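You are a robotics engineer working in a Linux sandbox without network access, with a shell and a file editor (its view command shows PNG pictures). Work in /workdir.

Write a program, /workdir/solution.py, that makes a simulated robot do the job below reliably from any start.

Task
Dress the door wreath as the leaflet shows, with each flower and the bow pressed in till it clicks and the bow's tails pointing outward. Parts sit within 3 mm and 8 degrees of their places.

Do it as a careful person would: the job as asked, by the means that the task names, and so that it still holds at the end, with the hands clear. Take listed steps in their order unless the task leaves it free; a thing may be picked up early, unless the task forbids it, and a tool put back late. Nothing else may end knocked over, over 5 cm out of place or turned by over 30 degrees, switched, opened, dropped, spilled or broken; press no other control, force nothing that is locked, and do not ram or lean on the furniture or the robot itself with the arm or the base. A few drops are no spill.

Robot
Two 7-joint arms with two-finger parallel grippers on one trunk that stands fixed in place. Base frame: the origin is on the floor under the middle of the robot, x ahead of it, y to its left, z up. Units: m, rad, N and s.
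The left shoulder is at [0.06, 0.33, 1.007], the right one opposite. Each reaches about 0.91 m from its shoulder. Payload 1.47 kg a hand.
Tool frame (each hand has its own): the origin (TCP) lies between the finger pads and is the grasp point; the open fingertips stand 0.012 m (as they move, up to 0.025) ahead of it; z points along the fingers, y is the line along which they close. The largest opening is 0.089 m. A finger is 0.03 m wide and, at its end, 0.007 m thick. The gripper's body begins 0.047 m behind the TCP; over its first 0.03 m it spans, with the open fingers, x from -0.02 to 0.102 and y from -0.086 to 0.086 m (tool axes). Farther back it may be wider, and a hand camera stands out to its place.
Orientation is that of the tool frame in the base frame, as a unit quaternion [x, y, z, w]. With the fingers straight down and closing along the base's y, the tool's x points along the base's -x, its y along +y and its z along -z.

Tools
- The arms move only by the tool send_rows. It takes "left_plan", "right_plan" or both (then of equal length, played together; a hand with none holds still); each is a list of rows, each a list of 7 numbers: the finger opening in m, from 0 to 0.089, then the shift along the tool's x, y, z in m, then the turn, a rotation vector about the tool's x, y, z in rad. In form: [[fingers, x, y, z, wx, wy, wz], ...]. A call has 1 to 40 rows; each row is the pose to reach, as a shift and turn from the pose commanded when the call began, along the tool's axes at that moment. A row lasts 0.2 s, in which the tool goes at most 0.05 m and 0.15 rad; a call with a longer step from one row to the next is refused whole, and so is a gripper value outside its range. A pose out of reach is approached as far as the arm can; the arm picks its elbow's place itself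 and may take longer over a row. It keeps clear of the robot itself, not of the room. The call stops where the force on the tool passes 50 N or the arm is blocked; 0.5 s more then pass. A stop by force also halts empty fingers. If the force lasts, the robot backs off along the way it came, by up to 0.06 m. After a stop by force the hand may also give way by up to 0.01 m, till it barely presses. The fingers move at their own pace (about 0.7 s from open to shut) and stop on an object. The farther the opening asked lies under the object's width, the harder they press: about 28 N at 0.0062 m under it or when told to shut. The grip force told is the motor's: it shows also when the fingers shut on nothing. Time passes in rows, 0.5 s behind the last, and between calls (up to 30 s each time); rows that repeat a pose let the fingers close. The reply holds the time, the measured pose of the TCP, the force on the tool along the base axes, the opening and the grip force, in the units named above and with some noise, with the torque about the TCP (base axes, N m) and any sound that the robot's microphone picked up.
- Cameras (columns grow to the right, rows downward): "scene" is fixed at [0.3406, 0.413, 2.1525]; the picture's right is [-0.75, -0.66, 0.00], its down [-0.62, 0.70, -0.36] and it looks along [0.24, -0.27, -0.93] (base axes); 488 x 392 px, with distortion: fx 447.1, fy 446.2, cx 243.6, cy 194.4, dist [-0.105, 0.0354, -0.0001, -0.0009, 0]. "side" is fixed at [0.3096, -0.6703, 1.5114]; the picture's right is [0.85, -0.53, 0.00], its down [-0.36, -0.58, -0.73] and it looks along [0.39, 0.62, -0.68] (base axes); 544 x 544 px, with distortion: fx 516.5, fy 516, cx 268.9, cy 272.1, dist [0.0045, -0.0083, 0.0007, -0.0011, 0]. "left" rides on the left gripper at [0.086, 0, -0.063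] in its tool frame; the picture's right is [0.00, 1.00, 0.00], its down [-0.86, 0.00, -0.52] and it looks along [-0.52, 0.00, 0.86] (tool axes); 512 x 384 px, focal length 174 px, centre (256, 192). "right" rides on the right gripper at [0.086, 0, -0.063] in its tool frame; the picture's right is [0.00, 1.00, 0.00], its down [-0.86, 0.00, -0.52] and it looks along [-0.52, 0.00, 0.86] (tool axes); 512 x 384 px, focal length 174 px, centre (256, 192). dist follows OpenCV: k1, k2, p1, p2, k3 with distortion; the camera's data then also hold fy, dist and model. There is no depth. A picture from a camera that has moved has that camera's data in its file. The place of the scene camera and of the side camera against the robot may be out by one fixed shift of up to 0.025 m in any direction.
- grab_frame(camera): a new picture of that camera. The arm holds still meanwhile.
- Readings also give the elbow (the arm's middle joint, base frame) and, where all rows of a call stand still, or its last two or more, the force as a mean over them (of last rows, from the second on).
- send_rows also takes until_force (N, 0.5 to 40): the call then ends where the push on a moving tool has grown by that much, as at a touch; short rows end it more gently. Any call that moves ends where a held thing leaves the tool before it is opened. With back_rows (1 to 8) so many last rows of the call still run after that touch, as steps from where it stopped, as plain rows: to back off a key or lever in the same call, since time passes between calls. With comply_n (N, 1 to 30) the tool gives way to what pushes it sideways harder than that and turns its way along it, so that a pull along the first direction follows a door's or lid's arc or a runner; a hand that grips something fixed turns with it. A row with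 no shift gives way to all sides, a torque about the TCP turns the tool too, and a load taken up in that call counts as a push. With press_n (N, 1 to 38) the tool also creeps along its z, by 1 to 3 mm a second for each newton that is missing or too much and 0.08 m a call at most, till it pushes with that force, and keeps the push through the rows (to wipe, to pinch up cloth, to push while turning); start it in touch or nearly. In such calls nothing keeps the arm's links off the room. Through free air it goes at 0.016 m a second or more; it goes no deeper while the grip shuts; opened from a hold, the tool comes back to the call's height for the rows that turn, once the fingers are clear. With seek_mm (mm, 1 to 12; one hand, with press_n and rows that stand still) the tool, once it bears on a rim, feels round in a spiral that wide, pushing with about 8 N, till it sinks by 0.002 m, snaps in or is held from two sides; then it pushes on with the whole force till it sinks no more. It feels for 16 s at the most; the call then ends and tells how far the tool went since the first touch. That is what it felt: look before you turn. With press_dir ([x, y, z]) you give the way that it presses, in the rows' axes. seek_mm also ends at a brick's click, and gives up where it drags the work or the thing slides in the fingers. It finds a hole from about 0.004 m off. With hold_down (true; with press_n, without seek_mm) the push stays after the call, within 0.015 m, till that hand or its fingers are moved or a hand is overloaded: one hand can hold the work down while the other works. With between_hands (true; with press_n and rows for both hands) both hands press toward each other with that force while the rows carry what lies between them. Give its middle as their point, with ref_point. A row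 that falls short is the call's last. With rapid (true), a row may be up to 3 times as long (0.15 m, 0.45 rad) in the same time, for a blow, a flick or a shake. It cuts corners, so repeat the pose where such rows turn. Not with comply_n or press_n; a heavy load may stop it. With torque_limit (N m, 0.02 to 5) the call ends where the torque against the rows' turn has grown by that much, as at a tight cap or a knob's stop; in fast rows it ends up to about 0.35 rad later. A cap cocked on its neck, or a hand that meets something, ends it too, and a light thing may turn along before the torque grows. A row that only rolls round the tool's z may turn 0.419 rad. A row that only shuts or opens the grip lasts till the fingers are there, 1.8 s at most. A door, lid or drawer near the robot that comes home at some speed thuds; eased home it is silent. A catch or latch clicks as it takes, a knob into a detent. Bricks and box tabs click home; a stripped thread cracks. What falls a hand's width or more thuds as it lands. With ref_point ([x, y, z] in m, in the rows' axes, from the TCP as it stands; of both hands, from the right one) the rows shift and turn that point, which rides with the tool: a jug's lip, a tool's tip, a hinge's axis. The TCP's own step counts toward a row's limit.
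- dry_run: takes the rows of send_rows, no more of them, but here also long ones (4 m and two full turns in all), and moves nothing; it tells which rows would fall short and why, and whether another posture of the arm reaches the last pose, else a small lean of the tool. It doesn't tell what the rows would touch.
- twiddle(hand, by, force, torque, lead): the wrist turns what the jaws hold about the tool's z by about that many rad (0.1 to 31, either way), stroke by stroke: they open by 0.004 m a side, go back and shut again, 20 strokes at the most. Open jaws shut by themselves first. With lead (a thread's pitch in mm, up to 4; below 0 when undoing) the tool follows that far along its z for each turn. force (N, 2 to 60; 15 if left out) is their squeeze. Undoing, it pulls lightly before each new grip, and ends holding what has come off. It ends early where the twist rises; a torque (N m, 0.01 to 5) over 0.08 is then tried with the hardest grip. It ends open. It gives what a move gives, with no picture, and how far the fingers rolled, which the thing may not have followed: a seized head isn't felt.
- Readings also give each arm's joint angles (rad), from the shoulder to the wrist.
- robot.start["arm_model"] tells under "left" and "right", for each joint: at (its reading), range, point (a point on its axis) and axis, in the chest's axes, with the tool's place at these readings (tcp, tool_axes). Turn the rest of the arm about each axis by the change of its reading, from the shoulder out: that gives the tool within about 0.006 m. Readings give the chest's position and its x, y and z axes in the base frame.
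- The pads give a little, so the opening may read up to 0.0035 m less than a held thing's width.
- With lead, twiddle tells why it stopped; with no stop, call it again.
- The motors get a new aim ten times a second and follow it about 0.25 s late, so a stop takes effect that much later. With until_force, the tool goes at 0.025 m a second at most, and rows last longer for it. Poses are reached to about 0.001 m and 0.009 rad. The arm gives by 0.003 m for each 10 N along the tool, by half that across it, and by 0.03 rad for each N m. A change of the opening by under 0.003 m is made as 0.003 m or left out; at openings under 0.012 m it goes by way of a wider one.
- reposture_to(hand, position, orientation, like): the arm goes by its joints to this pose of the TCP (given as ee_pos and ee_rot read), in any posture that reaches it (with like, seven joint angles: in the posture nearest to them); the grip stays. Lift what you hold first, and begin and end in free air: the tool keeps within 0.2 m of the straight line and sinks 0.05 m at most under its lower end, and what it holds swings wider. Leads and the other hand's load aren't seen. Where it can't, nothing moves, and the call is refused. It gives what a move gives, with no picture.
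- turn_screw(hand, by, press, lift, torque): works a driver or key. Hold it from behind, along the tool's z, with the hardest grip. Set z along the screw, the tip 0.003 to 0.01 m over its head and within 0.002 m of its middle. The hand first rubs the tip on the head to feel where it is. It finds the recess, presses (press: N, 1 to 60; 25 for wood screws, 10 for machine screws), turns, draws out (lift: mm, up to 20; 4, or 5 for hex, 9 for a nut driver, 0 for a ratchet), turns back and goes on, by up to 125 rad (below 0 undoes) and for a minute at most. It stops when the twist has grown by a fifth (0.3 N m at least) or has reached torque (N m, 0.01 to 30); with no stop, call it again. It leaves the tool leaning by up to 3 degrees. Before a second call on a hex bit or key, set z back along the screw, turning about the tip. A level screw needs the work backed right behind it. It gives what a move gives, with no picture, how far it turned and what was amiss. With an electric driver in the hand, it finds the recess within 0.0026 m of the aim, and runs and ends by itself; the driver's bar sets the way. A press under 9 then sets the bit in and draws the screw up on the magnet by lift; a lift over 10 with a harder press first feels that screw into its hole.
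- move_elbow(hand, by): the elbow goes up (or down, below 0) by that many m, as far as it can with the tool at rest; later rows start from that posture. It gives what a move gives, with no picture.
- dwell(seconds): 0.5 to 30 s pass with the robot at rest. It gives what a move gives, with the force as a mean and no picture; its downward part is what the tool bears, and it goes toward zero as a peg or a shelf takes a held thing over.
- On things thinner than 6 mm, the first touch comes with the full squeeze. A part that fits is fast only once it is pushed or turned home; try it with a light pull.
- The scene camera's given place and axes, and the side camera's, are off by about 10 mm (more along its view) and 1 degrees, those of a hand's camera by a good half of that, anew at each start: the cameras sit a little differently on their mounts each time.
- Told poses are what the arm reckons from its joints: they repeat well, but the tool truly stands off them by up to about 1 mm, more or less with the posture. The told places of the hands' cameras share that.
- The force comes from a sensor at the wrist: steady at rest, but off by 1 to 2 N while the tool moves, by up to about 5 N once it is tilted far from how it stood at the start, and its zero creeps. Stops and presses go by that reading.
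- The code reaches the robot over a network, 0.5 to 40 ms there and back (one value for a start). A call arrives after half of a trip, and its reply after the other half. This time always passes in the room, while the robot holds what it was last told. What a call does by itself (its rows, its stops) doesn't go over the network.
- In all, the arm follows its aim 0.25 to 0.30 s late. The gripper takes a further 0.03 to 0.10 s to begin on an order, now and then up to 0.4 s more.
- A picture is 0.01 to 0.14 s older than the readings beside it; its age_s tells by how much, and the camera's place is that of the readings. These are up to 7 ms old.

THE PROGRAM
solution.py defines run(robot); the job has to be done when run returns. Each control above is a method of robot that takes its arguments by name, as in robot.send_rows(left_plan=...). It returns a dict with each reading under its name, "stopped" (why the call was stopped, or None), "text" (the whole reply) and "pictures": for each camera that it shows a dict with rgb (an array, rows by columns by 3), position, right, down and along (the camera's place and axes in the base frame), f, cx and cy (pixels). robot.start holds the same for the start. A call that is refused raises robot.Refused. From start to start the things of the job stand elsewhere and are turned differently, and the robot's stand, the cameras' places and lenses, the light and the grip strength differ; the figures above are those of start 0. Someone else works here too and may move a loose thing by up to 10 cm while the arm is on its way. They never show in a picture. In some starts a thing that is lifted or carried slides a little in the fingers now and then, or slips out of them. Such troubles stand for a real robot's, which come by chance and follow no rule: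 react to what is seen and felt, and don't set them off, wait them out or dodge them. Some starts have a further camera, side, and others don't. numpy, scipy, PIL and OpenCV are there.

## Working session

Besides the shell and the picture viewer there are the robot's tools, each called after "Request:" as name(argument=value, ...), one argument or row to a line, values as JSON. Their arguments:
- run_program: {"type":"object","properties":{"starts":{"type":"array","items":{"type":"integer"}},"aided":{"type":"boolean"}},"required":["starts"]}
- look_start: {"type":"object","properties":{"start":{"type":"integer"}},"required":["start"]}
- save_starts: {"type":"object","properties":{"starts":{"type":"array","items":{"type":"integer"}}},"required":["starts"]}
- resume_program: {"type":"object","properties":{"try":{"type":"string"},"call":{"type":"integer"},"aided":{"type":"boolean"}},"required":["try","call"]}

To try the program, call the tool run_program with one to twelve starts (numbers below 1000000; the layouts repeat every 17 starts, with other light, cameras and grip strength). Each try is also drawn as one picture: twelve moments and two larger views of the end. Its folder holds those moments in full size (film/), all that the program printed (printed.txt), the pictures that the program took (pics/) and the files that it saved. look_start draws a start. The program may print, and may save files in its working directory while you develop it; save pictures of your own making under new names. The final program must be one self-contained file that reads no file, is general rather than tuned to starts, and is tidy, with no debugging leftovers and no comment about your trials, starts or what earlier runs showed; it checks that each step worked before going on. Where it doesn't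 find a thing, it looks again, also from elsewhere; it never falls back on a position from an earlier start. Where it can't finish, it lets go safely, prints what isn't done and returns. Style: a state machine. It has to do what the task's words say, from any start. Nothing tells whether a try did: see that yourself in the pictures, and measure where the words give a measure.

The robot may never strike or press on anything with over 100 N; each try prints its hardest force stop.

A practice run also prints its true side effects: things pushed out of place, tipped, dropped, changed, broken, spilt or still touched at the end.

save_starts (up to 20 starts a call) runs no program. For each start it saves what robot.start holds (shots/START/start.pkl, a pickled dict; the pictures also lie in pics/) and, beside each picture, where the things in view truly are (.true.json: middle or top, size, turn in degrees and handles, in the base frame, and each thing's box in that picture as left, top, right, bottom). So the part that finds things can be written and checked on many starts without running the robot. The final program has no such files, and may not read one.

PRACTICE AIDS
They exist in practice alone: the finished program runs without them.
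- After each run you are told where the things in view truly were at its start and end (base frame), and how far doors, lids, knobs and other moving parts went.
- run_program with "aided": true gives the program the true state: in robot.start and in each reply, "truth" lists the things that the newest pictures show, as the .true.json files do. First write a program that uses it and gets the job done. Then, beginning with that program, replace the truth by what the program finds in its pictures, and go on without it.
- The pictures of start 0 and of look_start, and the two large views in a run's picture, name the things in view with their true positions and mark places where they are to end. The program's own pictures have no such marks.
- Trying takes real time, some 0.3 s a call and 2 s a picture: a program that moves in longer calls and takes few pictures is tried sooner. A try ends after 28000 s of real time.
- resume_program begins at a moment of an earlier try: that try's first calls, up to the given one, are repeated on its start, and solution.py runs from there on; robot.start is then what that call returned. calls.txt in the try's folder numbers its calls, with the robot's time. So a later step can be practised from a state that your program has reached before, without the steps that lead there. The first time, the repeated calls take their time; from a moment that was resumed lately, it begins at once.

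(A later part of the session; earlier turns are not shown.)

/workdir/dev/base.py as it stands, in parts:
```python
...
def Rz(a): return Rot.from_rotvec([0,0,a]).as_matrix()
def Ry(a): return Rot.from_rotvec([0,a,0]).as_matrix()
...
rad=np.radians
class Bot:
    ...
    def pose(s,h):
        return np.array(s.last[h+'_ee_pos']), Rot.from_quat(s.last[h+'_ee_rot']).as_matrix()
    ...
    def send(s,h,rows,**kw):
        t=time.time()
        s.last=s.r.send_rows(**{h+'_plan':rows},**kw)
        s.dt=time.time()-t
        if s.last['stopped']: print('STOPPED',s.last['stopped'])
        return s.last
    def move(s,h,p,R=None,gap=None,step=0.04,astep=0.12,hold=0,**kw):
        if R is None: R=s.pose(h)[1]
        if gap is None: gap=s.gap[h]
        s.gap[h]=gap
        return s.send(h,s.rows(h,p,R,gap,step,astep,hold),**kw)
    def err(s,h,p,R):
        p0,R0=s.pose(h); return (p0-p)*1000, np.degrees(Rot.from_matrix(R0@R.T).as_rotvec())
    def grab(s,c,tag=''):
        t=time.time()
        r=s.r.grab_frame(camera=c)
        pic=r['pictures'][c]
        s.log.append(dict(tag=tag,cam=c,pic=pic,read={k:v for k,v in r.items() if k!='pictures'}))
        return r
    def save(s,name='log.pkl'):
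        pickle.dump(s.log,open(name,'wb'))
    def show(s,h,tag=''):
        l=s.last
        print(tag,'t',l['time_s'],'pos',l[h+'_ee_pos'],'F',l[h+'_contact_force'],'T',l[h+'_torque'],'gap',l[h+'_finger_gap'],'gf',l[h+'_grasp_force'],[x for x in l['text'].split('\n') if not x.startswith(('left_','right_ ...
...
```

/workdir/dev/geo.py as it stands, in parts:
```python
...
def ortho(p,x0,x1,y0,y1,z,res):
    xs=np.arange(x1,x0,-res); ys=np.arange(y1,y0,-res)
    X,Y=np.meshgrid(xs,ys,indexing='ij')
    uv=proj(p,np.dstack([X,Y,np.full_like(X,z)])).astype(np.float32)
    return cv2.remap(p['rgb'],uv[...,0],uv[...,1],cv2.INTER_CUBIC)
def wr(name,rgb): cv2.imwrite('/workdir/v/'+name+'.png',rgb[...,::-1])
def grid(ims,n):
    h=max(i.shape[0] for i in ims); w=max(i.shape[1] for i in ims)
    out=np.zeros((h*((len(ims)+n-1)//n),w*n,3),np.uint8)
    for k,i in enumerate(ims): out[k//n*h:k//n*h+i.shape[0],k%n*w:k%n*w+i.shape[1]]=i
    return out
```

View /workdir/v/a.png

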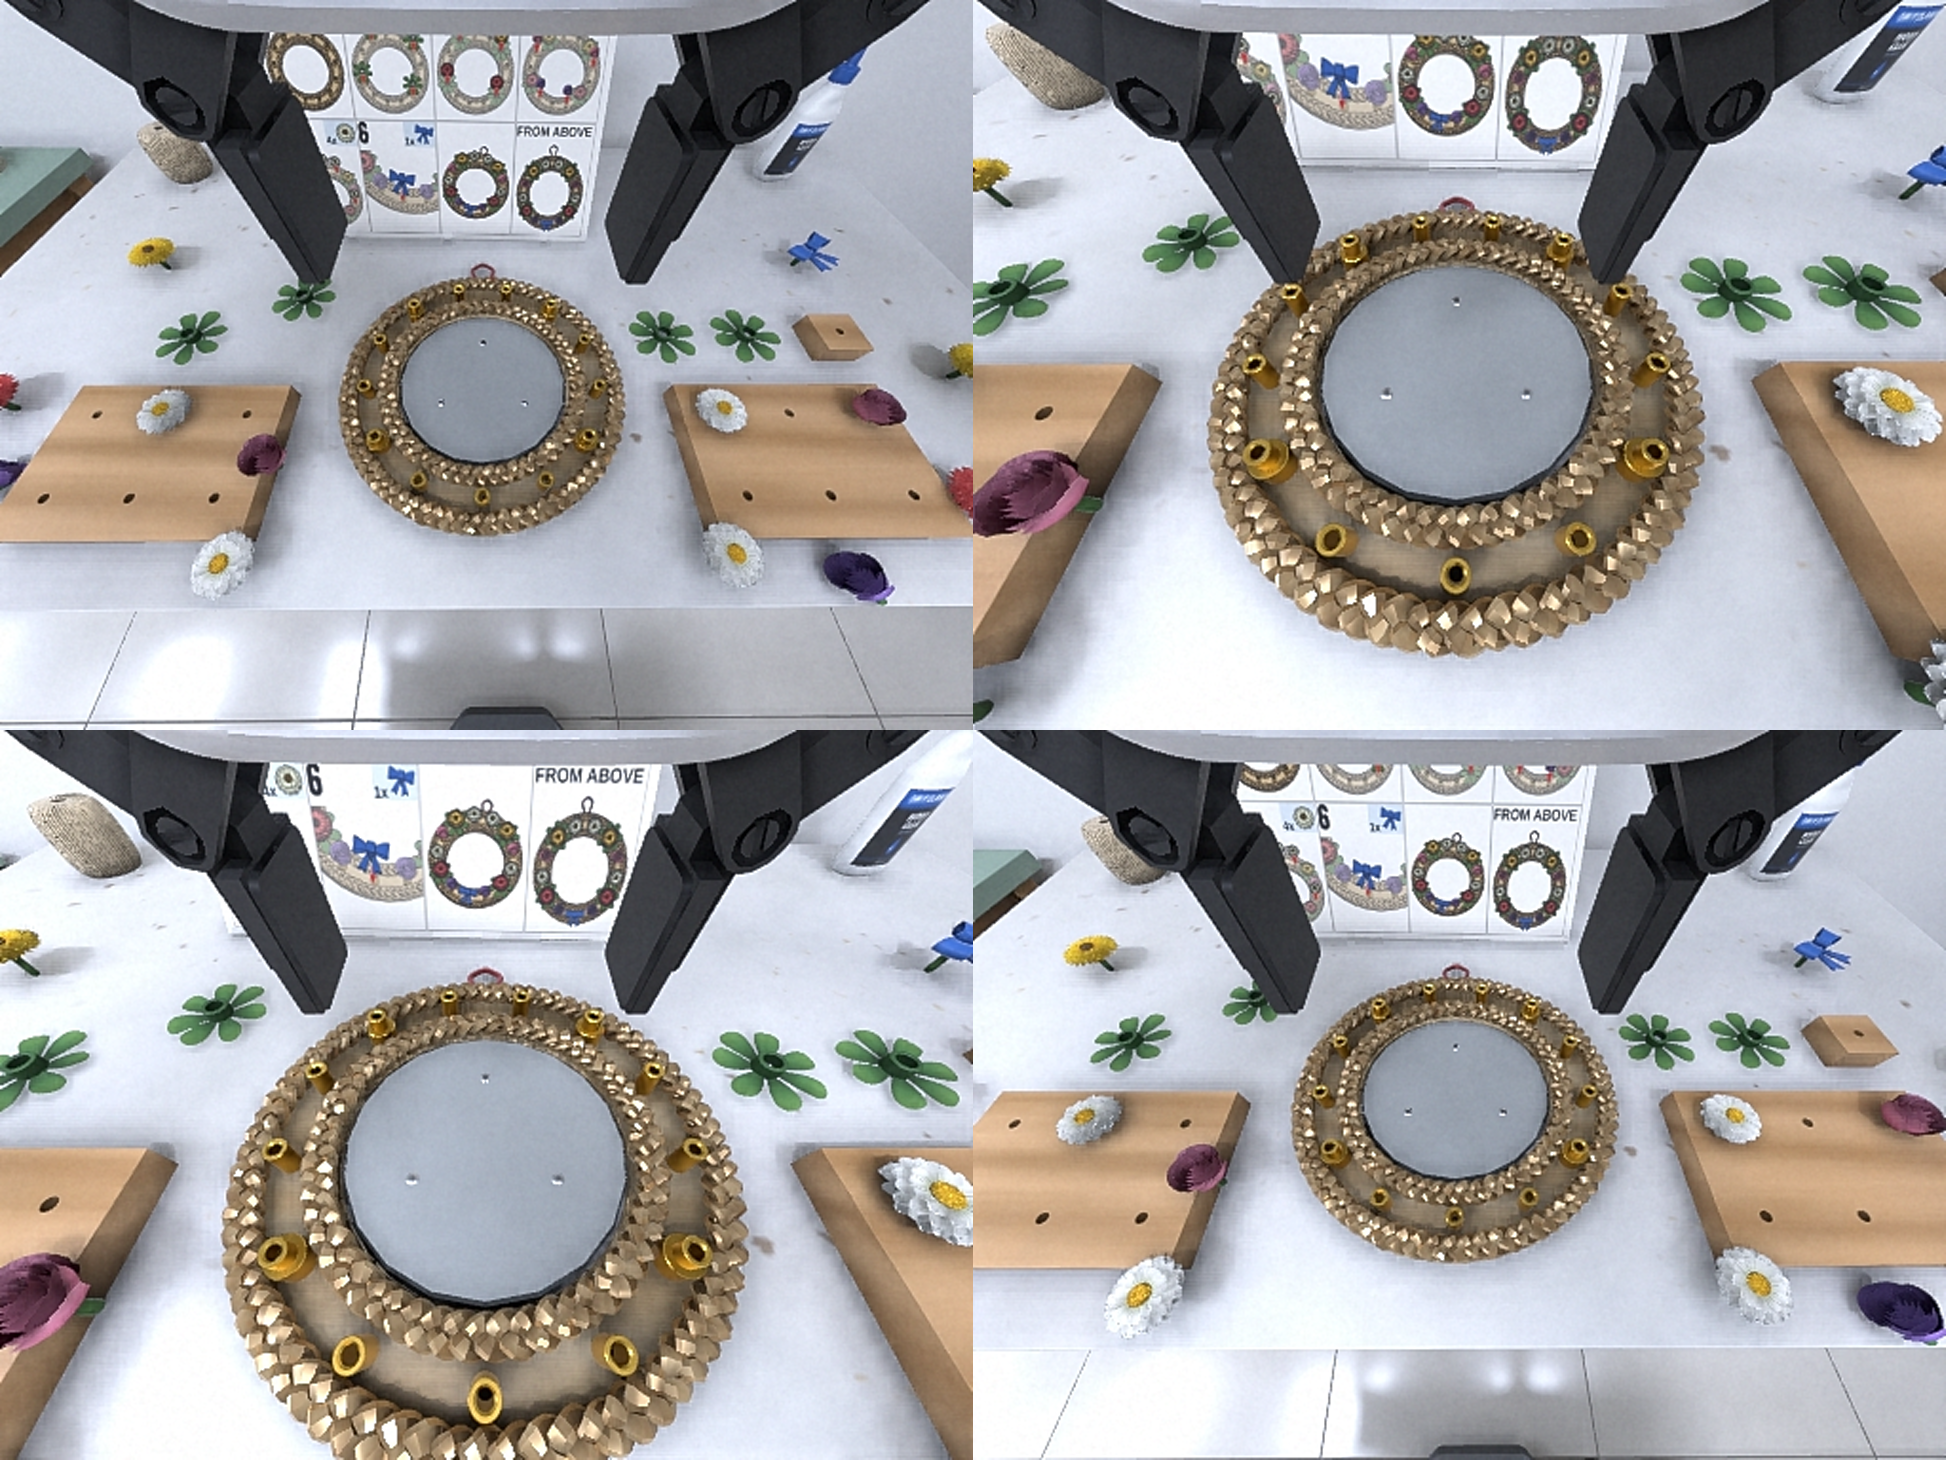

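View /workdir/runs/003_start0/film.png

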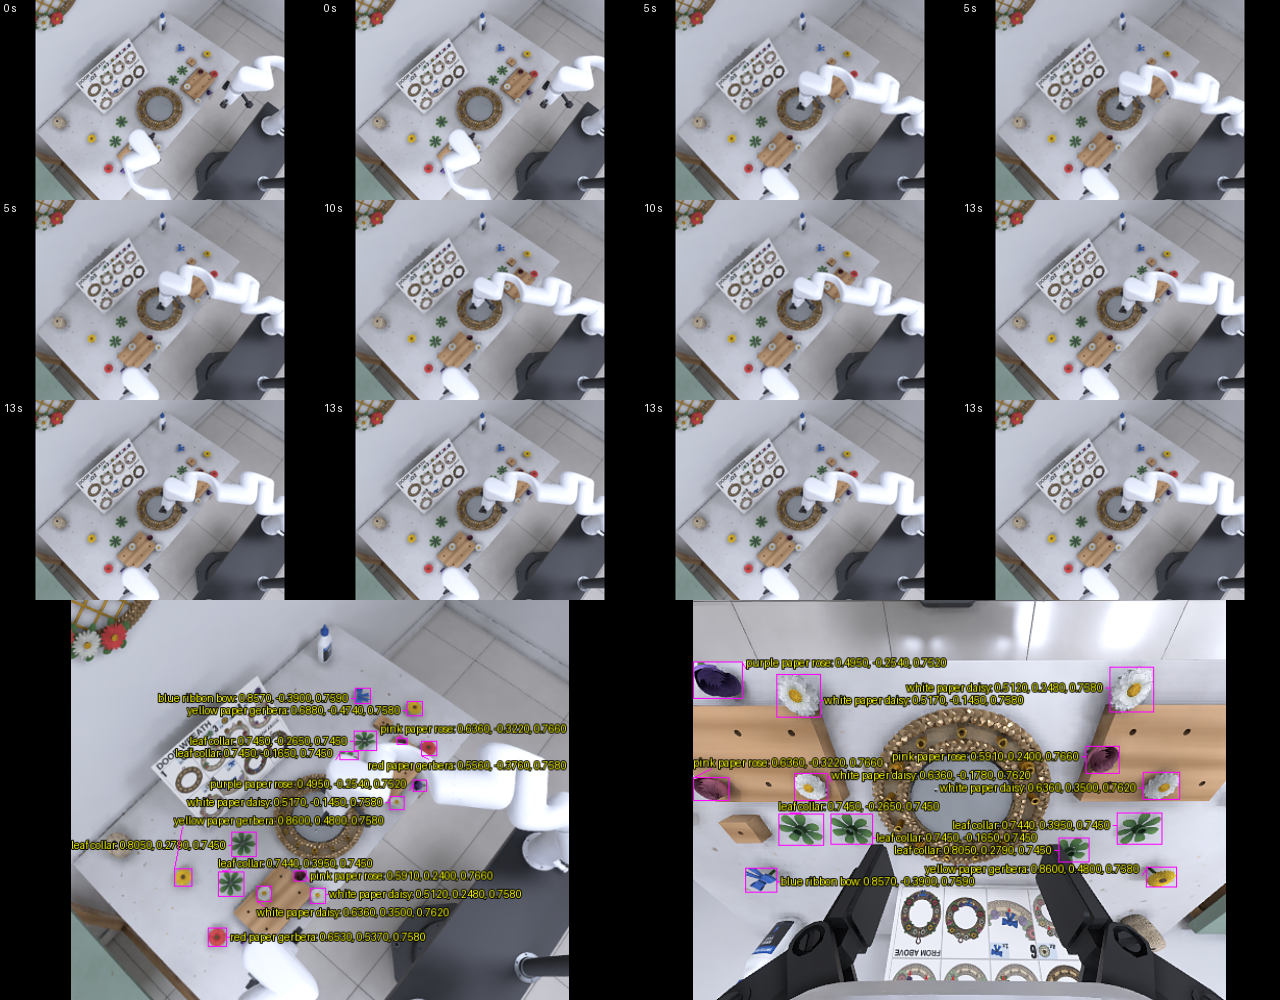

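```bash
cd /workdir/dev; python3 -c "
from geo import *
L=pickle.load(open('../runs/003_start0/log.pkl','rb'))
p=L[7]['pic']
a=ortho(p,0.51,0.85,-0.11,0.21,0.767,0.0003)
b=cv2.resize(p['rgb'][::-1,::-1][270:384,120:256+20],None,fx=6,fy=6,interpolation=cv2.INTER_CUBIC)
c=cv2.resize(p['rgb'][::-1,::-1][40:130,220:340],None,fx=6,fy=6,interpolation=cv2.INTER_CUBIC)
wr('a',grid([a,np.vstack([b,np.pad(c,((0,0),(0,b.shape[1]-c.shape[1]),(0,0)))])],2))
"
cat > kin0.py <<'E'
from geo import *
for k in [0,1,5]:
    s=pickle.load(open(f'../shots/{k}/start.pkl','rb'))
    for h in('left','right'):
        m=s['arm_model'][h]
        from scipy.spatial.transform import Rotation as Rot
        P=np.array(m['point']);A=np.array(m['axis']);q=np.array(m['at']);t=np.array(m['tcp']);T=np.array(m['tool_axes']).T
        for i in range(7):
            R=Rot.from_rotvec(-A[i]*q[i]/np.linalg.norm(A[i])).as_matrix()
            o=P[i].copy()
            P[i+1:]=(P[i+1:]-o)@R.T+o; A[i+1:]=A[i+1:]@R.T; t=R@(t-o)+o; T=R@T
        print(k,h); print(np.c_[P,A]); print(t,T.round(3).tolist())
E
python3 kin0.py
```

```text
0 left
[[ 0.06    0.33    0.      0.      0.     -1.    ]
 [ 0.06    0.33    0.     -0.      1.      0.    ]
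 [ 0.06    0.33    0.293  -0.      0.     -1.    ]
 [ 0.1125  0.3301  0.293  -0.0001  1.     -0.    ]
 [ 0.035   0.33    0.6355 -0.     -0.     -1.    ]
 [ 0.035   0.33    0.6355 -0.0001  1.     -0.0001]
 [-0.041   0.33    0.7325  0.     -0.     -1.    ]]
[-0.041   0.3301  0.8823] [[-1.0, 0.0, -0.0], [-0.0, -1.0, 0.0], [-0.0, 0.0, 1.0]]
0 right
[[ 0.06   -0.33    0.      0.      0.      1.    ]
 [ 0.06   -0.33    0.     -0.0001  0.9999  0.    ]
 [ 0.06   -0.33    0.2929  0.     -0.      1.    ]
 [ 0.1125 -0.3299  0.293  -0.0001  1.      0.    ]
 [ 0.035  -0.33    0.6356  0.0001 -0.      1.    ]
 [ 0.035  -0.33    0.6356 -0.0001  1.     -0.0001]
 [-0.041  -0.33    0.7326  0.0001  0.      1.    ]]
[-0.0409 -0.33    0.8824] [[-1.0, -0.0, 0.0], [0.0, -1.0, 0.0], [0.0, 0.0, 1.0]]
1 left
[[ 0.06    0.33    0.      0.      0.     -1.    ]
 [ 0.06    0.33    0.      0.      1.      0.    ]
 [ 0.06    0.33    0.293   0.     -0.     -1.    ]
 [ 0.1125  0.3299  0.293   0.0001  1.     -0.    ]
 [ 0.0351  0.33    0.6356  0.0001  0.0001 -1.    ]
 [ 0.0351  0.33    0.6356  0.0001  1.      0.    ]
 [-0.0409  0.33    0.7325 -0.0001  0.0001 -1.    ]]
[-0.0409  0.33    0.8823] [[-1.0, -0.0, 0.0], [0.0, -1.0, -0.0], [0.0, -0.0, 1.0]]
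1 right
[[ 0.06   -0.33    0.      0.      0.      1.    ]
 [ 0.06   -0.33    0.      0.0001  1.      0.    ]
 [ 0.06   -0.33    0.293  -0.      0.      1.    ]
 [ 0.1125 -0.33    0.293   0.0001  1.     -0.    ]
 [ 0.0349 -0.3299  0.6355 -0.      0.0001  1.    ]
 [ 0.0349 -0.3299  0.6355  0.      1.     -0.0001]
 [-0.041  -0.3299  0.7325 -0.      0.      1.    ]]
[-0.041  -0.33    0.8823] [[-1.0, -0.0, -0.0], [0.0, -1.0, 0.0], [-0.0, 0.0, 1.0]]
5 left
[[ 0.06    0.33    0.      0.      0.     -1.    ]
 [ 0.06    0.33    0.      0.0001  1.      0.    ]
 [ 0.06    0.33    0.293  -0.0001  0.     -1.    ]
 [ 0.1125  0.33    0.293  -0.      1.     -0.    ]
 [ 0.0349  0.33    0.6356 -0.     -0.     -1.    ]
 [ 0.0349  0.33    0.6356 -0.0001  1.     -0.0001]
 [-0.0411  0.33    0.7326 -0.     -0.     -1.    ]]
[-0.0411  0.33    0.8824] [[-1.0, 0.0, 0.0], [-0.0, -1.0, 0.0], [0.0, 0.0, 1.0]]
5 right
[[ 0.06   -0.33    0.      0.      0.      1.    ]
 [ 0.06   -0.33    0.      0.      1.      0.    ]
 [ 0.06   -0.33    0.293  -0.0001 -0.      0.9999]
 [ 0.1125 -0.33    0.293   0.0001  1.      0.    ]
 [ 0.035  -0.33    0.6355 -0.0001  0.      1.    ]
 [ 0.035  -0.33    0.6355  0.0001  0.9999  0.    ]
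 [-0.041  -0.33    0.7325  0.      0.      1.    ]]
[-0.041  -0.33    0.8823] [[-1.0, -0.0, 0.0], [0.0, -1.0, 0.0], [0.0, 0.0, 1.0]]
```

View /workdir/v/a.png

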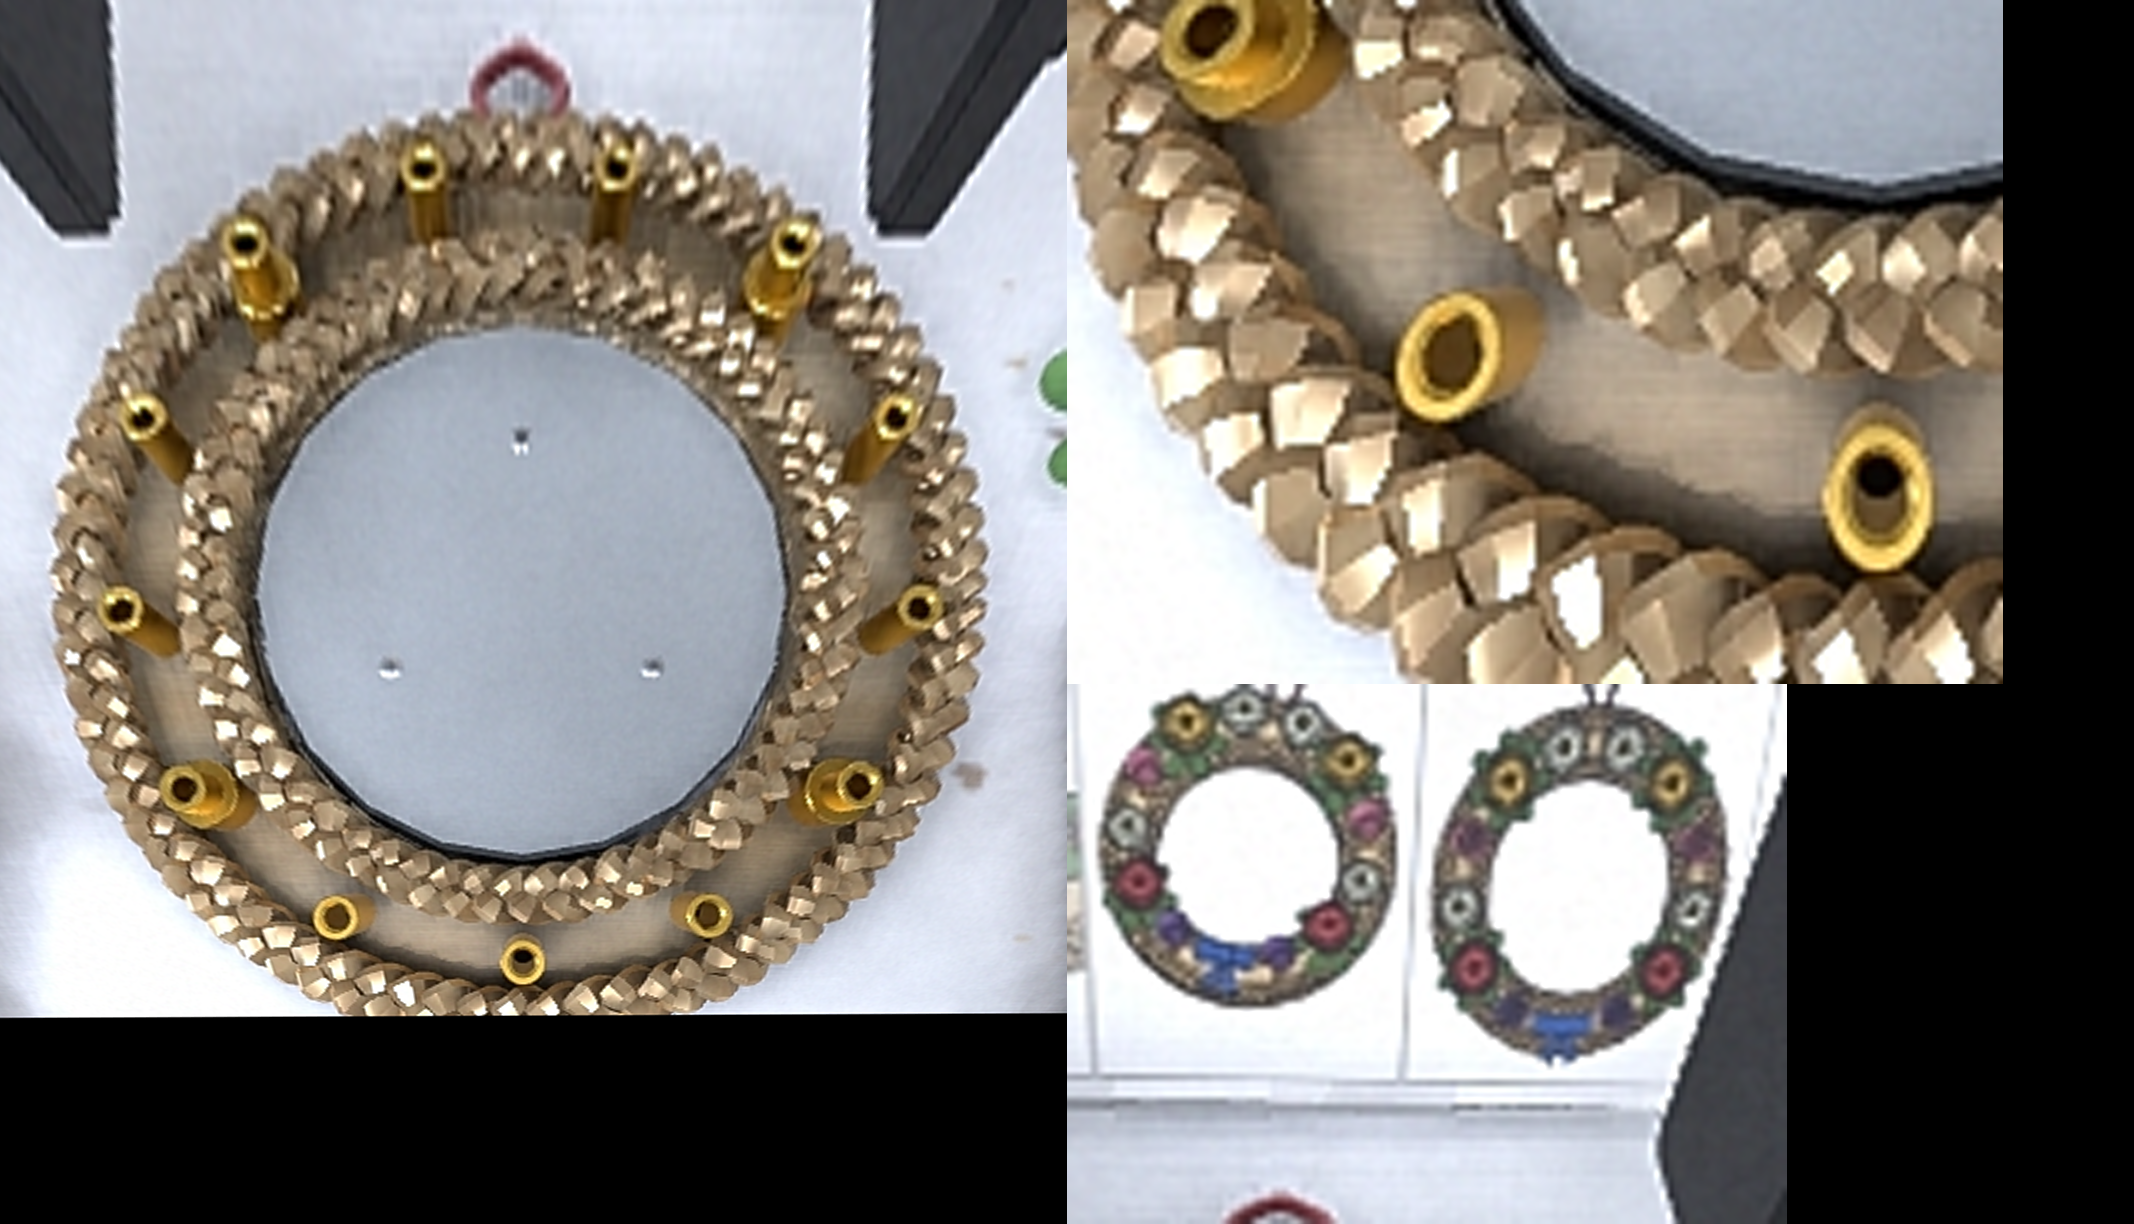

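```bash
cd /workdir && cat >> dev/base.py <<'E'
SH={'left':np.array([0.06,0.33,1.007]),'right':np.array([0.06,-0.33,1.007])}
FWD=np.diag([1.0,-1.0,-1.0])   # tool down, camera away from the robot
def azim(h,p): d=np.array(p)-SH[h]; return np.arctan2(d[1],d[0])
def ori(az,pitch=0.0): return Rz(az)@FWD@Ry(pitch)
def slack(h,p,R):
    z=R[:,2]; v=np.array(p)-0.2468*z-SH[h]; a=v@z; r=np.linalg.norm(v-a*z)
    return 0.6488-np.hypot(a,r-0.076)
def goto(b,h,p,R,gap=None,n=2,**kw):
    b.move(h,p,R,gap,**kw)
    for i in range(n):
        e,w=b.err(h,p,R)
        if np.linalg.norm(e)<0.3 and np.linalg.norm(w)<0.2: break
        b.move(h,p,R,gap,hold=1)
def flip(b,h):
    s=-1 if b.last[h+'_joint angles'][6]*(1 if h=='left' else -1)<0 else 1
    s=-np.sign(b.last[h+'_joint angles'][6])*(-1 if h=='left' else 1)
    b.send(h,[[b.gap[h],0,0,0,0,0,s*np.pi*k/8] for k in range(1,9)])
E
cat > dev/e2.py <<'E'
def run(robot):
    b=Bot(robot); h='left'
    flip(b,'left'); flip(b,'right'); print(b.last['left_joint angles'],b.last['right_joint angles'])
    goto(b,'right',[0.45,-0.25,1.0],FWD)
    for g in [0.089,0.07,0.055,0.045,0.035,0.02,0.0]:
        goto(b,h,[0.60,0.64,0.78],ori(0),g,hold=4)
        b.grab(h,f'gap{g}')
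        b.move(h,[0.60,0.64,0.74],ori(0),step=0.002,until_force=2.0); b.show(h,f'touch{g}')
        r=robot.dwell(seconds=0.5); b.last=r; b.show(h,'  dwell')
        b.move(h,[0.60,0.64,0.78],ori(0))
    goto(b,h,[0.60,0.64,0.9],ori(0))
    # hand shape, seen by the other hand
    goto(b,h,[0.6,0.15,0.88],ori(0),0.05)
    p,R=np.array([0.6,-0.08,0.98]),Rz(rad(90))@FWD@Ry(rad(75))
    b.grab('side')
    # wreath views
    for p,az,pit in [([0.62,0.05,0.90],0,10),([0.62,0.05,0.90],-90,0),([0.62,0.05,0.90],90,0),([0.70,0.05,0.87],-25,31),([0.58,0.05,0.83],-25,20),([0.62,0.1,0.86],-120,0),([0.62,0.1,0.86],-60,10)]:
        R=ori(rad(az),rad(pit)); print(slack(h,p,R))
        goto(b,h,p,R,0.089); print(b.err(h,p,R),b.last['left_joint angles']); b.grab(h,'w')
    R=ori(0); goto(b,h,[0.64,0.07,0.85],R,0.0,hold=3)
    b.move(h,[0.64,0.07,0.75],R,step=0.003,until_force=2.0); b.show(h,'plate')
    goto(b,h,[0.64,0.07,0.85],R)
    R=ori(0); goto(b,h,[0.548,0.05,0.83],R)
    b.move(h,[0.548,0.05,0.75],R,step=0.003,until_force=2.0); b.show(h,'socket')
    goto(b,h,[0.548,0.05,0.83],R)
    z=b.last
    goto(b,h,[0.551,0.078,0.83],R)
    b.move(h,[0.551,0.078,0.75],R,step=0.003,until_force=2.0); b.show(h,'groove')
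    p,_=b.pose(h)
    goto(b,h,p+[0,0,0.004],R)
    b.move(h,p+[0,-0.035,0.004],R,step=0.002,until_force=8.0); b.show(h,'push')
    b.move(h,p+[0,0,0.004],R)
    goto(b,h,[0.62,0.05,0.9],ori(0,rad(10)),0.089); b.grab(h,'after')
    b.save()
E
cat dev/base.py dev/e2.py > solution.py
cat > dev/dist.py <<'E'
import json,glob,numpy as np
rows=[]
for s in range(17):
    th={}
    for f in glob.glob(f'/workdir/shots/{s}/pics/*.true.json'):
        for t in json.load(open(f))['things']: th[(t['name'],tuple(t['centre']))]=t
    for t in th.values():
        c=t['centre']; d=min(np.hypot(c[0]-.06,c[1]-.33),np.hypot(c[0]-.06,c[1]+.33))
        rows.append((round(d,3),s,t['name'],c,t['tilt'],t['yaw']))
rows.sort(reverse=True)
for r in rows[:45]: print(r)
E
python3 dev/dist.py
```

```text
(np.float64(0.882), 7, 'blue ribbon bow', [0.937, -0.237, 0.759], 0, 89.0)
(np.float64(0.855), 14, 'leaf collar', [0.914, -0.298, 0.745], 0, 45.0)
(np.float64(0.849), 10, 'purple paper rose', [0.909, -0.354, 0.752], 63, 73.0)
(np.float64(0.834), 16, 'leaf collar', [0.891, 0.399, 0.745], 0, -107.0)
(np.float64(0.833), 5, 'leaf collar', [0.875, 0.158, 0.745], 0, -170.0)
(np.float64(0.83), 1, 'pink paper rose', [0.857, -0.099, 0.752], 63, -63.0)
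(np.float64(0.826), 13, 'leaf collar', [0.882, 0.251, 0.745], 0, 34.0)
(np.float64(0.826), 6, 'leaf collar', [0.884, -0.383, 0.745], 0, -7.0)
(np.float64(0.821), 4, 'purple paper rose', [0.881, -0.326, 0.752], 63, 79.0)
(np.float64(0.82), 12, 'leaf collar', [0.874, 0.229, 0.745], 0, -176.0)
(np.float64(0.814), 0, 'yellow paper gerbera', [0.86, 0.48, 0.758], 0, 69.0)
(np.float64(0.813), 8, 'leaf collar', [0.873, 0.304, 0.745], 0, 131.0)
(np.float64(0.813), 4, 'blue ribbon bow', [0.857, -0.492, 0.759], 0, -119.0)
(np.float64(0.811), 8, 'leaf collar', [0.86, -0.461, 0.745], 0, 134.0)
(np.float64(0.808), 9, 'leaf collar', [0.864, -0.25, 0.745], 0, 15.0)
(np.float64(0.807), 15, 'leaf collar', [0.865, 0.27, 0.745], 0, -37.0)
(np.float64(0.806), 4, 'leaf collar', [0.866, 0.327, 0.745], 0, -91.0)
(np.float64(0.806), 2, 'pink paper rose', [0.864, -0.267, 0.752], 63, 20.0)
(np.float64(0.799), 14, 'pink paper rose', [0.813, -0.596, 0.752], 63, -24.0)
(np.float64(0.799), 0, 'blue ribbon bow', [0.857, -0.39, 0.759], 0, -55.0)
(np.float64(0.797), 16, 'pink paper rose', [0.848, -0.212, 0.752], 63, -92.0)
(np.float64(0.794), 14, 'white paper daisy', [0.849, 0.241, 0.758], 0, -167.0)
(np.float64(0.793), 11, 'leaf collar', [0.852, -0.359, 0.745], 0, -43.0)
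(np.float64(0.793), 9, 'white paper daisy', [0.849, 0.407, 0.758], 0, -70.0)
(np.float64(0.793), 3, 'leaf collar', [0.852, -0.369, 0.745], 0, 165.0)
(np.float64(0.792), 2, 'blue ribbon bow', [0.82, -0.552, 0.759], 0, 68.0)
(np.float64(0.791), 11, 'pink paper rose', [0.848, -0.267, 0.752], 63, 1.0)
(np.float64(0.788), 8, 'pink paper rose', [0.847, -0.288, 0.752], 63, -163.0)
(np.float64(0.788), 5, 'blue ribbon bow', [0.848, -0.34, 0.763], 0, -94.0)
(np.float64(0.788), 1, 'white paper daisy', [0.835, 0.475, 0.758], 0, -58.0)
(np.float64(0.786), 9, 'pink paper rose', [0.821, -0.525, 0.752], 63, -47.0)
(np.float64(0.786), 2, 'leaf collar', [0.829, 0.166, 0.745], 0, -166.0)
(np.float64(0.785), 5, 'leaf collar', [0.843, 0.272, 0.745], 0, 160.0)
(np.float64(0.781), 15, 'pink paper rose', [0.836, -0.417, 0.752], 63, -172.0)
(np.float64(0.781), 11, 'leaf collar', [0.825, -0.174, 0.745], 0, -3.0)
(np.float64(0.781), 10, 'leaf collar', [0.839, 0.379, 0.745], 0, -6.0)
(np.float64(0.779), 4, 'leaf collar', [0.829, 0.203, 0.745], 0, 164.0)
(np.float64(0.777), 6, 'leaf collar', [0.82, -0.17, 0.745], 0, 58.0)
(np.float64(0.776), 3, 'pink paper rose', [0.835, -0.286, 0.752], 63, -138.0)
(np.float64(0.775), 12, 'leaf collar', [0.834, 0.369, 0.745], 0, 58.0)
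(np.float64(0.77), 3, 'white paper daisy', [0.815, -0.479, 0.758], 0, 79.0)
(np.float64(0.768), 12, 'blue ribbon bow', [0.819, -0.447, 0.759], 0, 160.0)
(np.float64(0.759), 16, 'leaf collar', [0.818, 0.284, 0.745], 0, 103.0)
(np.float64(0.756), 9, 'leaf collar', [0.811, 0.244, 0.745], 0, -3.0)
(np.float64(0.747), 12, 'white paper daisy', [0.794, 0.471, 0.758], 0, -150.0)
```

Request:
run_program(
  starts=[0],
)

```text
start 0: the program ran to its end; ended at 152 s after 115 calls; force stops 0; side effects: none; picture: runs/004_start0/film.png
truly, at the start (base frame, m): leaf collar middle [0.744, 0.395, 0.745], turned -174.0 degrees; leaf collar middle [0.805, 0.279, 0.745], turned 67.0 degrees; leaf collar middle [0.745, -0.165, 0.745], turned -26.0 degrees; leaf collar middle [0.745, -0.265, 0.745], turned 4.0 degrees; blue ribbon bow middle [0.857, -0.39, 0.759], turned -55.0 degrees; purple paper rose middle [0.495, -0.254, 0.752], turned -128.0 degrees; red paper gerbera middle [0.653, 0.537, 0.758], turned 166.0 degrees; white paper daisy middle [0.636, 0.35, 0.762], turned -90.0 degrees; pink paper rose middle [0.636, -0.322, 0.766], turned -90.0 degrees; yellow paper gerbera middle [0.688, -0.474, 0.758], turned -115.0 degrees; white paper daisy middle [0.512, 0.248, 0.758], turned 43.0 degrees; white paper daisy middle [0.636, -0.178, 0.762], turned -90.0 degrees; yellow paper gerbera middle [0.86, 0.48, 0.758], turned 69.0 degrees; pink paper rose middle [0.591, 0.24, 0.766], turned 72.0 degrees; white paper daisy middle [0.517, -0.145, 0.758], turned 72.0 degrees; red paper gerbera middle [0.556, -0.376, 0.758], turned -77.0 degrees
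truly, at the end (base frame, m): leaf collar middle [0.744, 0.395, 0.745], turned -174.0 degrees; leaf collar middle [0.805, 0.279, 0.745], turned 67.0 degrees; leaf collar middle [0.745, -0.165, 0.745], turned -26.0 degrees; leaf collar middle [0.745, -0.265, 0.745], turned 4.0 degrees; blue ribbon bow middle [0.857, -0.39, 0.759], turned -55.0 degrees; purple paper rose middle [0.495, -0.254, 0.752], turned -128.0 degrees; red paper gerbera middle [0.653, 0.537, 0.758], turned 166.0 degrees; white paper daisy middle [0.636, 0.35, 0.762], turned -90.0 degrees; pink paper rose middle [0.636, -0.322, 0.766], turned -90.0 degrees; yellow paper gerbera middle [0.688, -0.474, 0.758], turned -115.0 degrees; white paper daisy middle [0.512, 0.248, 0.758], turned 43.0 degrees; white paper daisy middle [0.636, -0.178, 0.762], turned -90.0 degrees; yellow paper gerbera middle [0.86, 0.48, 0.758], turned 69.0 degrees; pink paper rose middle [0.591, 0.24, 0.766], turned 72.0 degrees; white paper daisy middle [0.517, -0.145, 0.758], turned 72.0 degrees; red paper gerbera middle [0.556, -0.376, 0.758], turned -77.0 degrees
1.627, 0.449, 0.932, 0.215]
0.08121477567011226
(array([-0.1, -0.1,  0.4]), array([-0.6479, -0.    ,  0.081 ])) [0.777, 0.632, -0.436, 1.412, 0.286, 1.157, -1.269]
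0.08121477567011226
(array([0.3, 0.3, 0.5]), array([-0.3242, -0.1621, -0.1621])) [1.115, 0.833, -0.995, 1.386, 0.703, 1.292, 1.655]
0.14121357003608248
(array([-0.1, -1. , -0.1]), array([-0.0111,  0.1113,  0.0555])) [0.805, 0.641, -0.431, 1.709, 0.644, 0.351, -0.468]
0.21292704862811246
(array([0.2, 0. , 0.3]), array([-0.3638,  0.153 , -0.0388])) [1.052, 0.471, -0.553, 2.047, 0.546, 0.38, -0.325]
0.11008264375036603
(array([ 0.1,  0. , -0.3]), array([-0.0992, -0.0573,  0.2572])) [0.611, 0.574, -0.278, 1.587, 0.18, 1.004, -1.812]
0.14467632274503783
(array([ 0. ,  0.1, -0.2]), array([0.085 , 0.0172, 0.0276])) [0.712, 0.51, -0.412, 1.751, 0.422, 0.826, -0.962]
STOPPED stopped in row 28 (left hand): the force on the tool changed by as much as was asked; the commanded pose now lies on the row's line, as far along as the tool got
plate t 122.1 pos [0.6403, 0.0706, 0.7733] F [0.5, 0.0, 1.7] T [0.0, 0.06, 0.01] gap 0.0 gf 22.7 ["left joints allow a turn about the tool's z of: [3.84, -3.142]", "stopped in row 28 (left hand): the force on the tool changed by as much as was asked; the commanded pose now lies on the row's line, as far along as the tool got"]
STOPPED stopped in row 14 (left hand): the force on the tool changed by as much as was asked; the commanded pose now lies on the row's line, as far along as the tool got
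socket t 130.7 pos [0.5484, 0.0499, 0.7923] F [0.4, -0.3, 1.1] T [0.06, 0.04, 0.01] gap 0.0 gf 22.4 ["left joints allow a turn about the tool's z of: [4.189, -3.142]", "stopped in row 14 (left hand): the force on the tool changed by as much as was asked; the commanded pose now lies on the row's line, as far along as the tool got"]
STOPPED stopped in row 18 (left hand): the force on the tool changed by as much as was asked; the commanded pose now lies on the row's line, as far along as the tool got
groove t 140.0 pos [0.5508, 0.0781, 0.784] F [0.5, 0.0, 0.7] T [-0.01, 0.06, 0.01] gap 0.0 gf 22.4 ["left joints allow a turn about the tool's z of: [4.189, -3.142]", "stopped in row 18 (left hand): the force on the tool changed by as much as was asked; the commanded pose now lies on the row's line, as far along as the tool got"]
push t 146.8 pos [0.5501, 0.0432, 0.7876] F [0.5, 0.5, 1.2] T [0.06, 0.07, 0.02] gap 0.0 gf 22.6 ["left joints allow a turn about the tool's z of: [4.189, -3.142]"]
```

```bash
cd /workdir; cut -c1-130 runs/004_start0/printed.txt | grep -v STOPPED | head -32; cd dev; python3 -c "
from geo import *
L=pickle.load(open('../runs/004_start0/log.pkl','rb'))
print([l['tag'] for l in L])
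wr('a',grid([L[k]['pic']['rgb'] for k in (0,3,6,8,9,10,11,12,13,14,15)]+[L[7]['pic']['rgb'][:384,:512]],4))
"
```

```text
[1.323, -0.042, -1.306, 1.908, -0.044, 1.244, 0.033] [0.522, -0.37, 0.038, 2.068, 0.016, 1.445, 0.564]
touch0.089 t 16.9 pos [0.6006, 0.6405, 0.7521] F [0.3, -0.1, 0.9] T [0.03, 0.04, 0.0] gap 0.0889 gf 0.2 ["left joints allow a turn
  dwell t 17.9 pos [0.6006, 0.6405, 0.7521] F [0.0, 0.1, 0.7] T [-0.01, 0.01, 0.0] gap 0.0889 gf 0.1 []
touch0.07 t 26.7 pos [0.6004, 0.6406, 0.7587] F [0.3, 0.2, 0.9] T [0.0, 0.04, 0.0] gap 0.0699 gf 0.2 ["left joints allow a turn ab
  dwell t 27.7 pos [0.6004, 0.6405, 0.7587] F [0.2, 0.4, 0.9] T [-0.04, 0.04, 0.0] gap 0.0699 gf 0.4 []
touch0.055 t 34.8 pos [0.5996, 0.6393, 0.762] F [0.2, 0.3, 1.2] T [-0.02, 0.01, 0.01] gap 0.0549 gf 0.1 ["left joints allow a turn
  dwell t 35.8 pos [0.5996, 0.6393, 0.762] F [0.0, 0.2, 1.0] T [-0.02, 0.0, 0.01] gap 0.0549 gf 0.0 []
touch0.045 t 42.7 pos [0.5999, 0.6401, 0.7634] F [0.6, 0.0, 0.7] T [0.02, 0.06, 0.01] gap 0.0447 gf 0.1 ["left joints allow a turn
  dwell t 43.7 pos [0.5998, 0.6401, 0.7634] F [0.5, 0.0, 0.3] T [0.0, 0.08, 0.01] gap 0.0447 gf 0.1 []
touch0.035 t 50.7 pos [0.6, 0.6405, 0.7645] F [0.5, 0.2, 0.9] T [-0.03, 0.04, 0.0] gap 0.0348 gf 0.1 ["left joints allow a turn ab
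  dwell t 51.7 pos [0.6, 0.6405, 0.7645] F [0.4, 0.0, 0.7] T [-0.01, 0.04, 0.01] gap 0.0348 gf 0.1 []
touch0.02 t 58.3 pos [0.6001, 0.6393, 0.7652] F [0.2, 0.0, 1.1] T [0.0, 0.03, 0.01] gap 0.02 gf 0.0 ["left joints allow a turn abo
  dwell t 59.3 pos [0.6002, 0.6392, 0.7652] F [-0.1, -0.1, 0.8] T [0.01, -0.01, 0.0] gap 0.02 gf 0.0 []
touch0.0 t 66.1 pos [0.5999, 0.6398, 0.7644] F [0.3, -0.2, 0.9] T [0.03, 0.09, 0.01] gap 0.0 gf 22.4 ["left joints allow a turn ab
  dwell t 67.1 pos [0.6, 0.6398, 0.7644] F [0.5, -0.1, 0.7] T [0.01, 0.08, 0.01] gap 0.0 gf 22.6 []
0.12095494728052425
(array([ 0.8, -0.2,  0.2]), array([-0.1342,  0.0158,  0.2184])) [1.122, 0.623, -0.799, 1.627, 0.449, 0.932, 0.215]
0.08121477567011226
(array([-0.1, -0.1,  0.4]), array([-0.6479, -0.    ,  0.081 ])) [0.777, 0.632, -0.436, 1.412, 0.286, 1.157, -1.269]
0.08121477567011226
(array([0.3, 0.3, 0.5]), array([-0.3242, -0.1621, -0.1621])) [1.115, 0.833, -0.995, 1.386, 0.703, 1.292, 1.655]
0.14121357003608248
(array([-0.1, -1. , -0.1]), array([-0.0111,  0.1113,  0.0555])) [0.805, 0.641, -0.431, 1.709, 0.644, 0.351, -0.468]
0.21292704862811246
(array([0.2, 0. , 0.3]), array([-0.3638,  0.153 , -0.0388])) [1.052, 0.471, -0.553, 2.047, 0.546, 0.38, -0.325]
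0.11008264375036603
(array([ 0.1,  0. , -0.3]), array([-0.0992, -0.0573,  0.2572])) [0.611, 0.574, -0.278, 1.587, 0.18, 1.004, -1.812]
0.14467632274503783
(array([ 0. ,  0.1, -0.2]), array([0.085 , 0.0172, 0.0276])) [0.712, 0.51, -0.412, 1.751, 0.422, 0.826, -0.962]
plate t 122.1 pos [0.6403, 0.0706, 0.7733] F [0.5, 0.0, 1.7] T [0.0, 0.06, 0.01] gap 0.0 gf 22.7 ["left joints allow a turn about 
socket t 130.7 pos [0.5484, 0.0499, 0.7923] F [0.4, -0.3, 1.1] T [0.06, 0.04, 0.01] gap 0.0 gf 22.4 ["left joints allow a turn abo
groove t 140.0 pos [0.5508, 0.0781, 0.784] F [0.5, 0.0, 0.7] T [-0.01, 0.06, 0.01] gap 0.0 gf 22.4 ["left joints allow a turn abou
['gap0.089', 'gap0.07', 'gap0.055', 'gap0.045', 'gap0.035', 'gap0.02', 'gap0.0', '', 'w', 'w', 'w', 'w', 'w', 'w', 'w', 'after']
```

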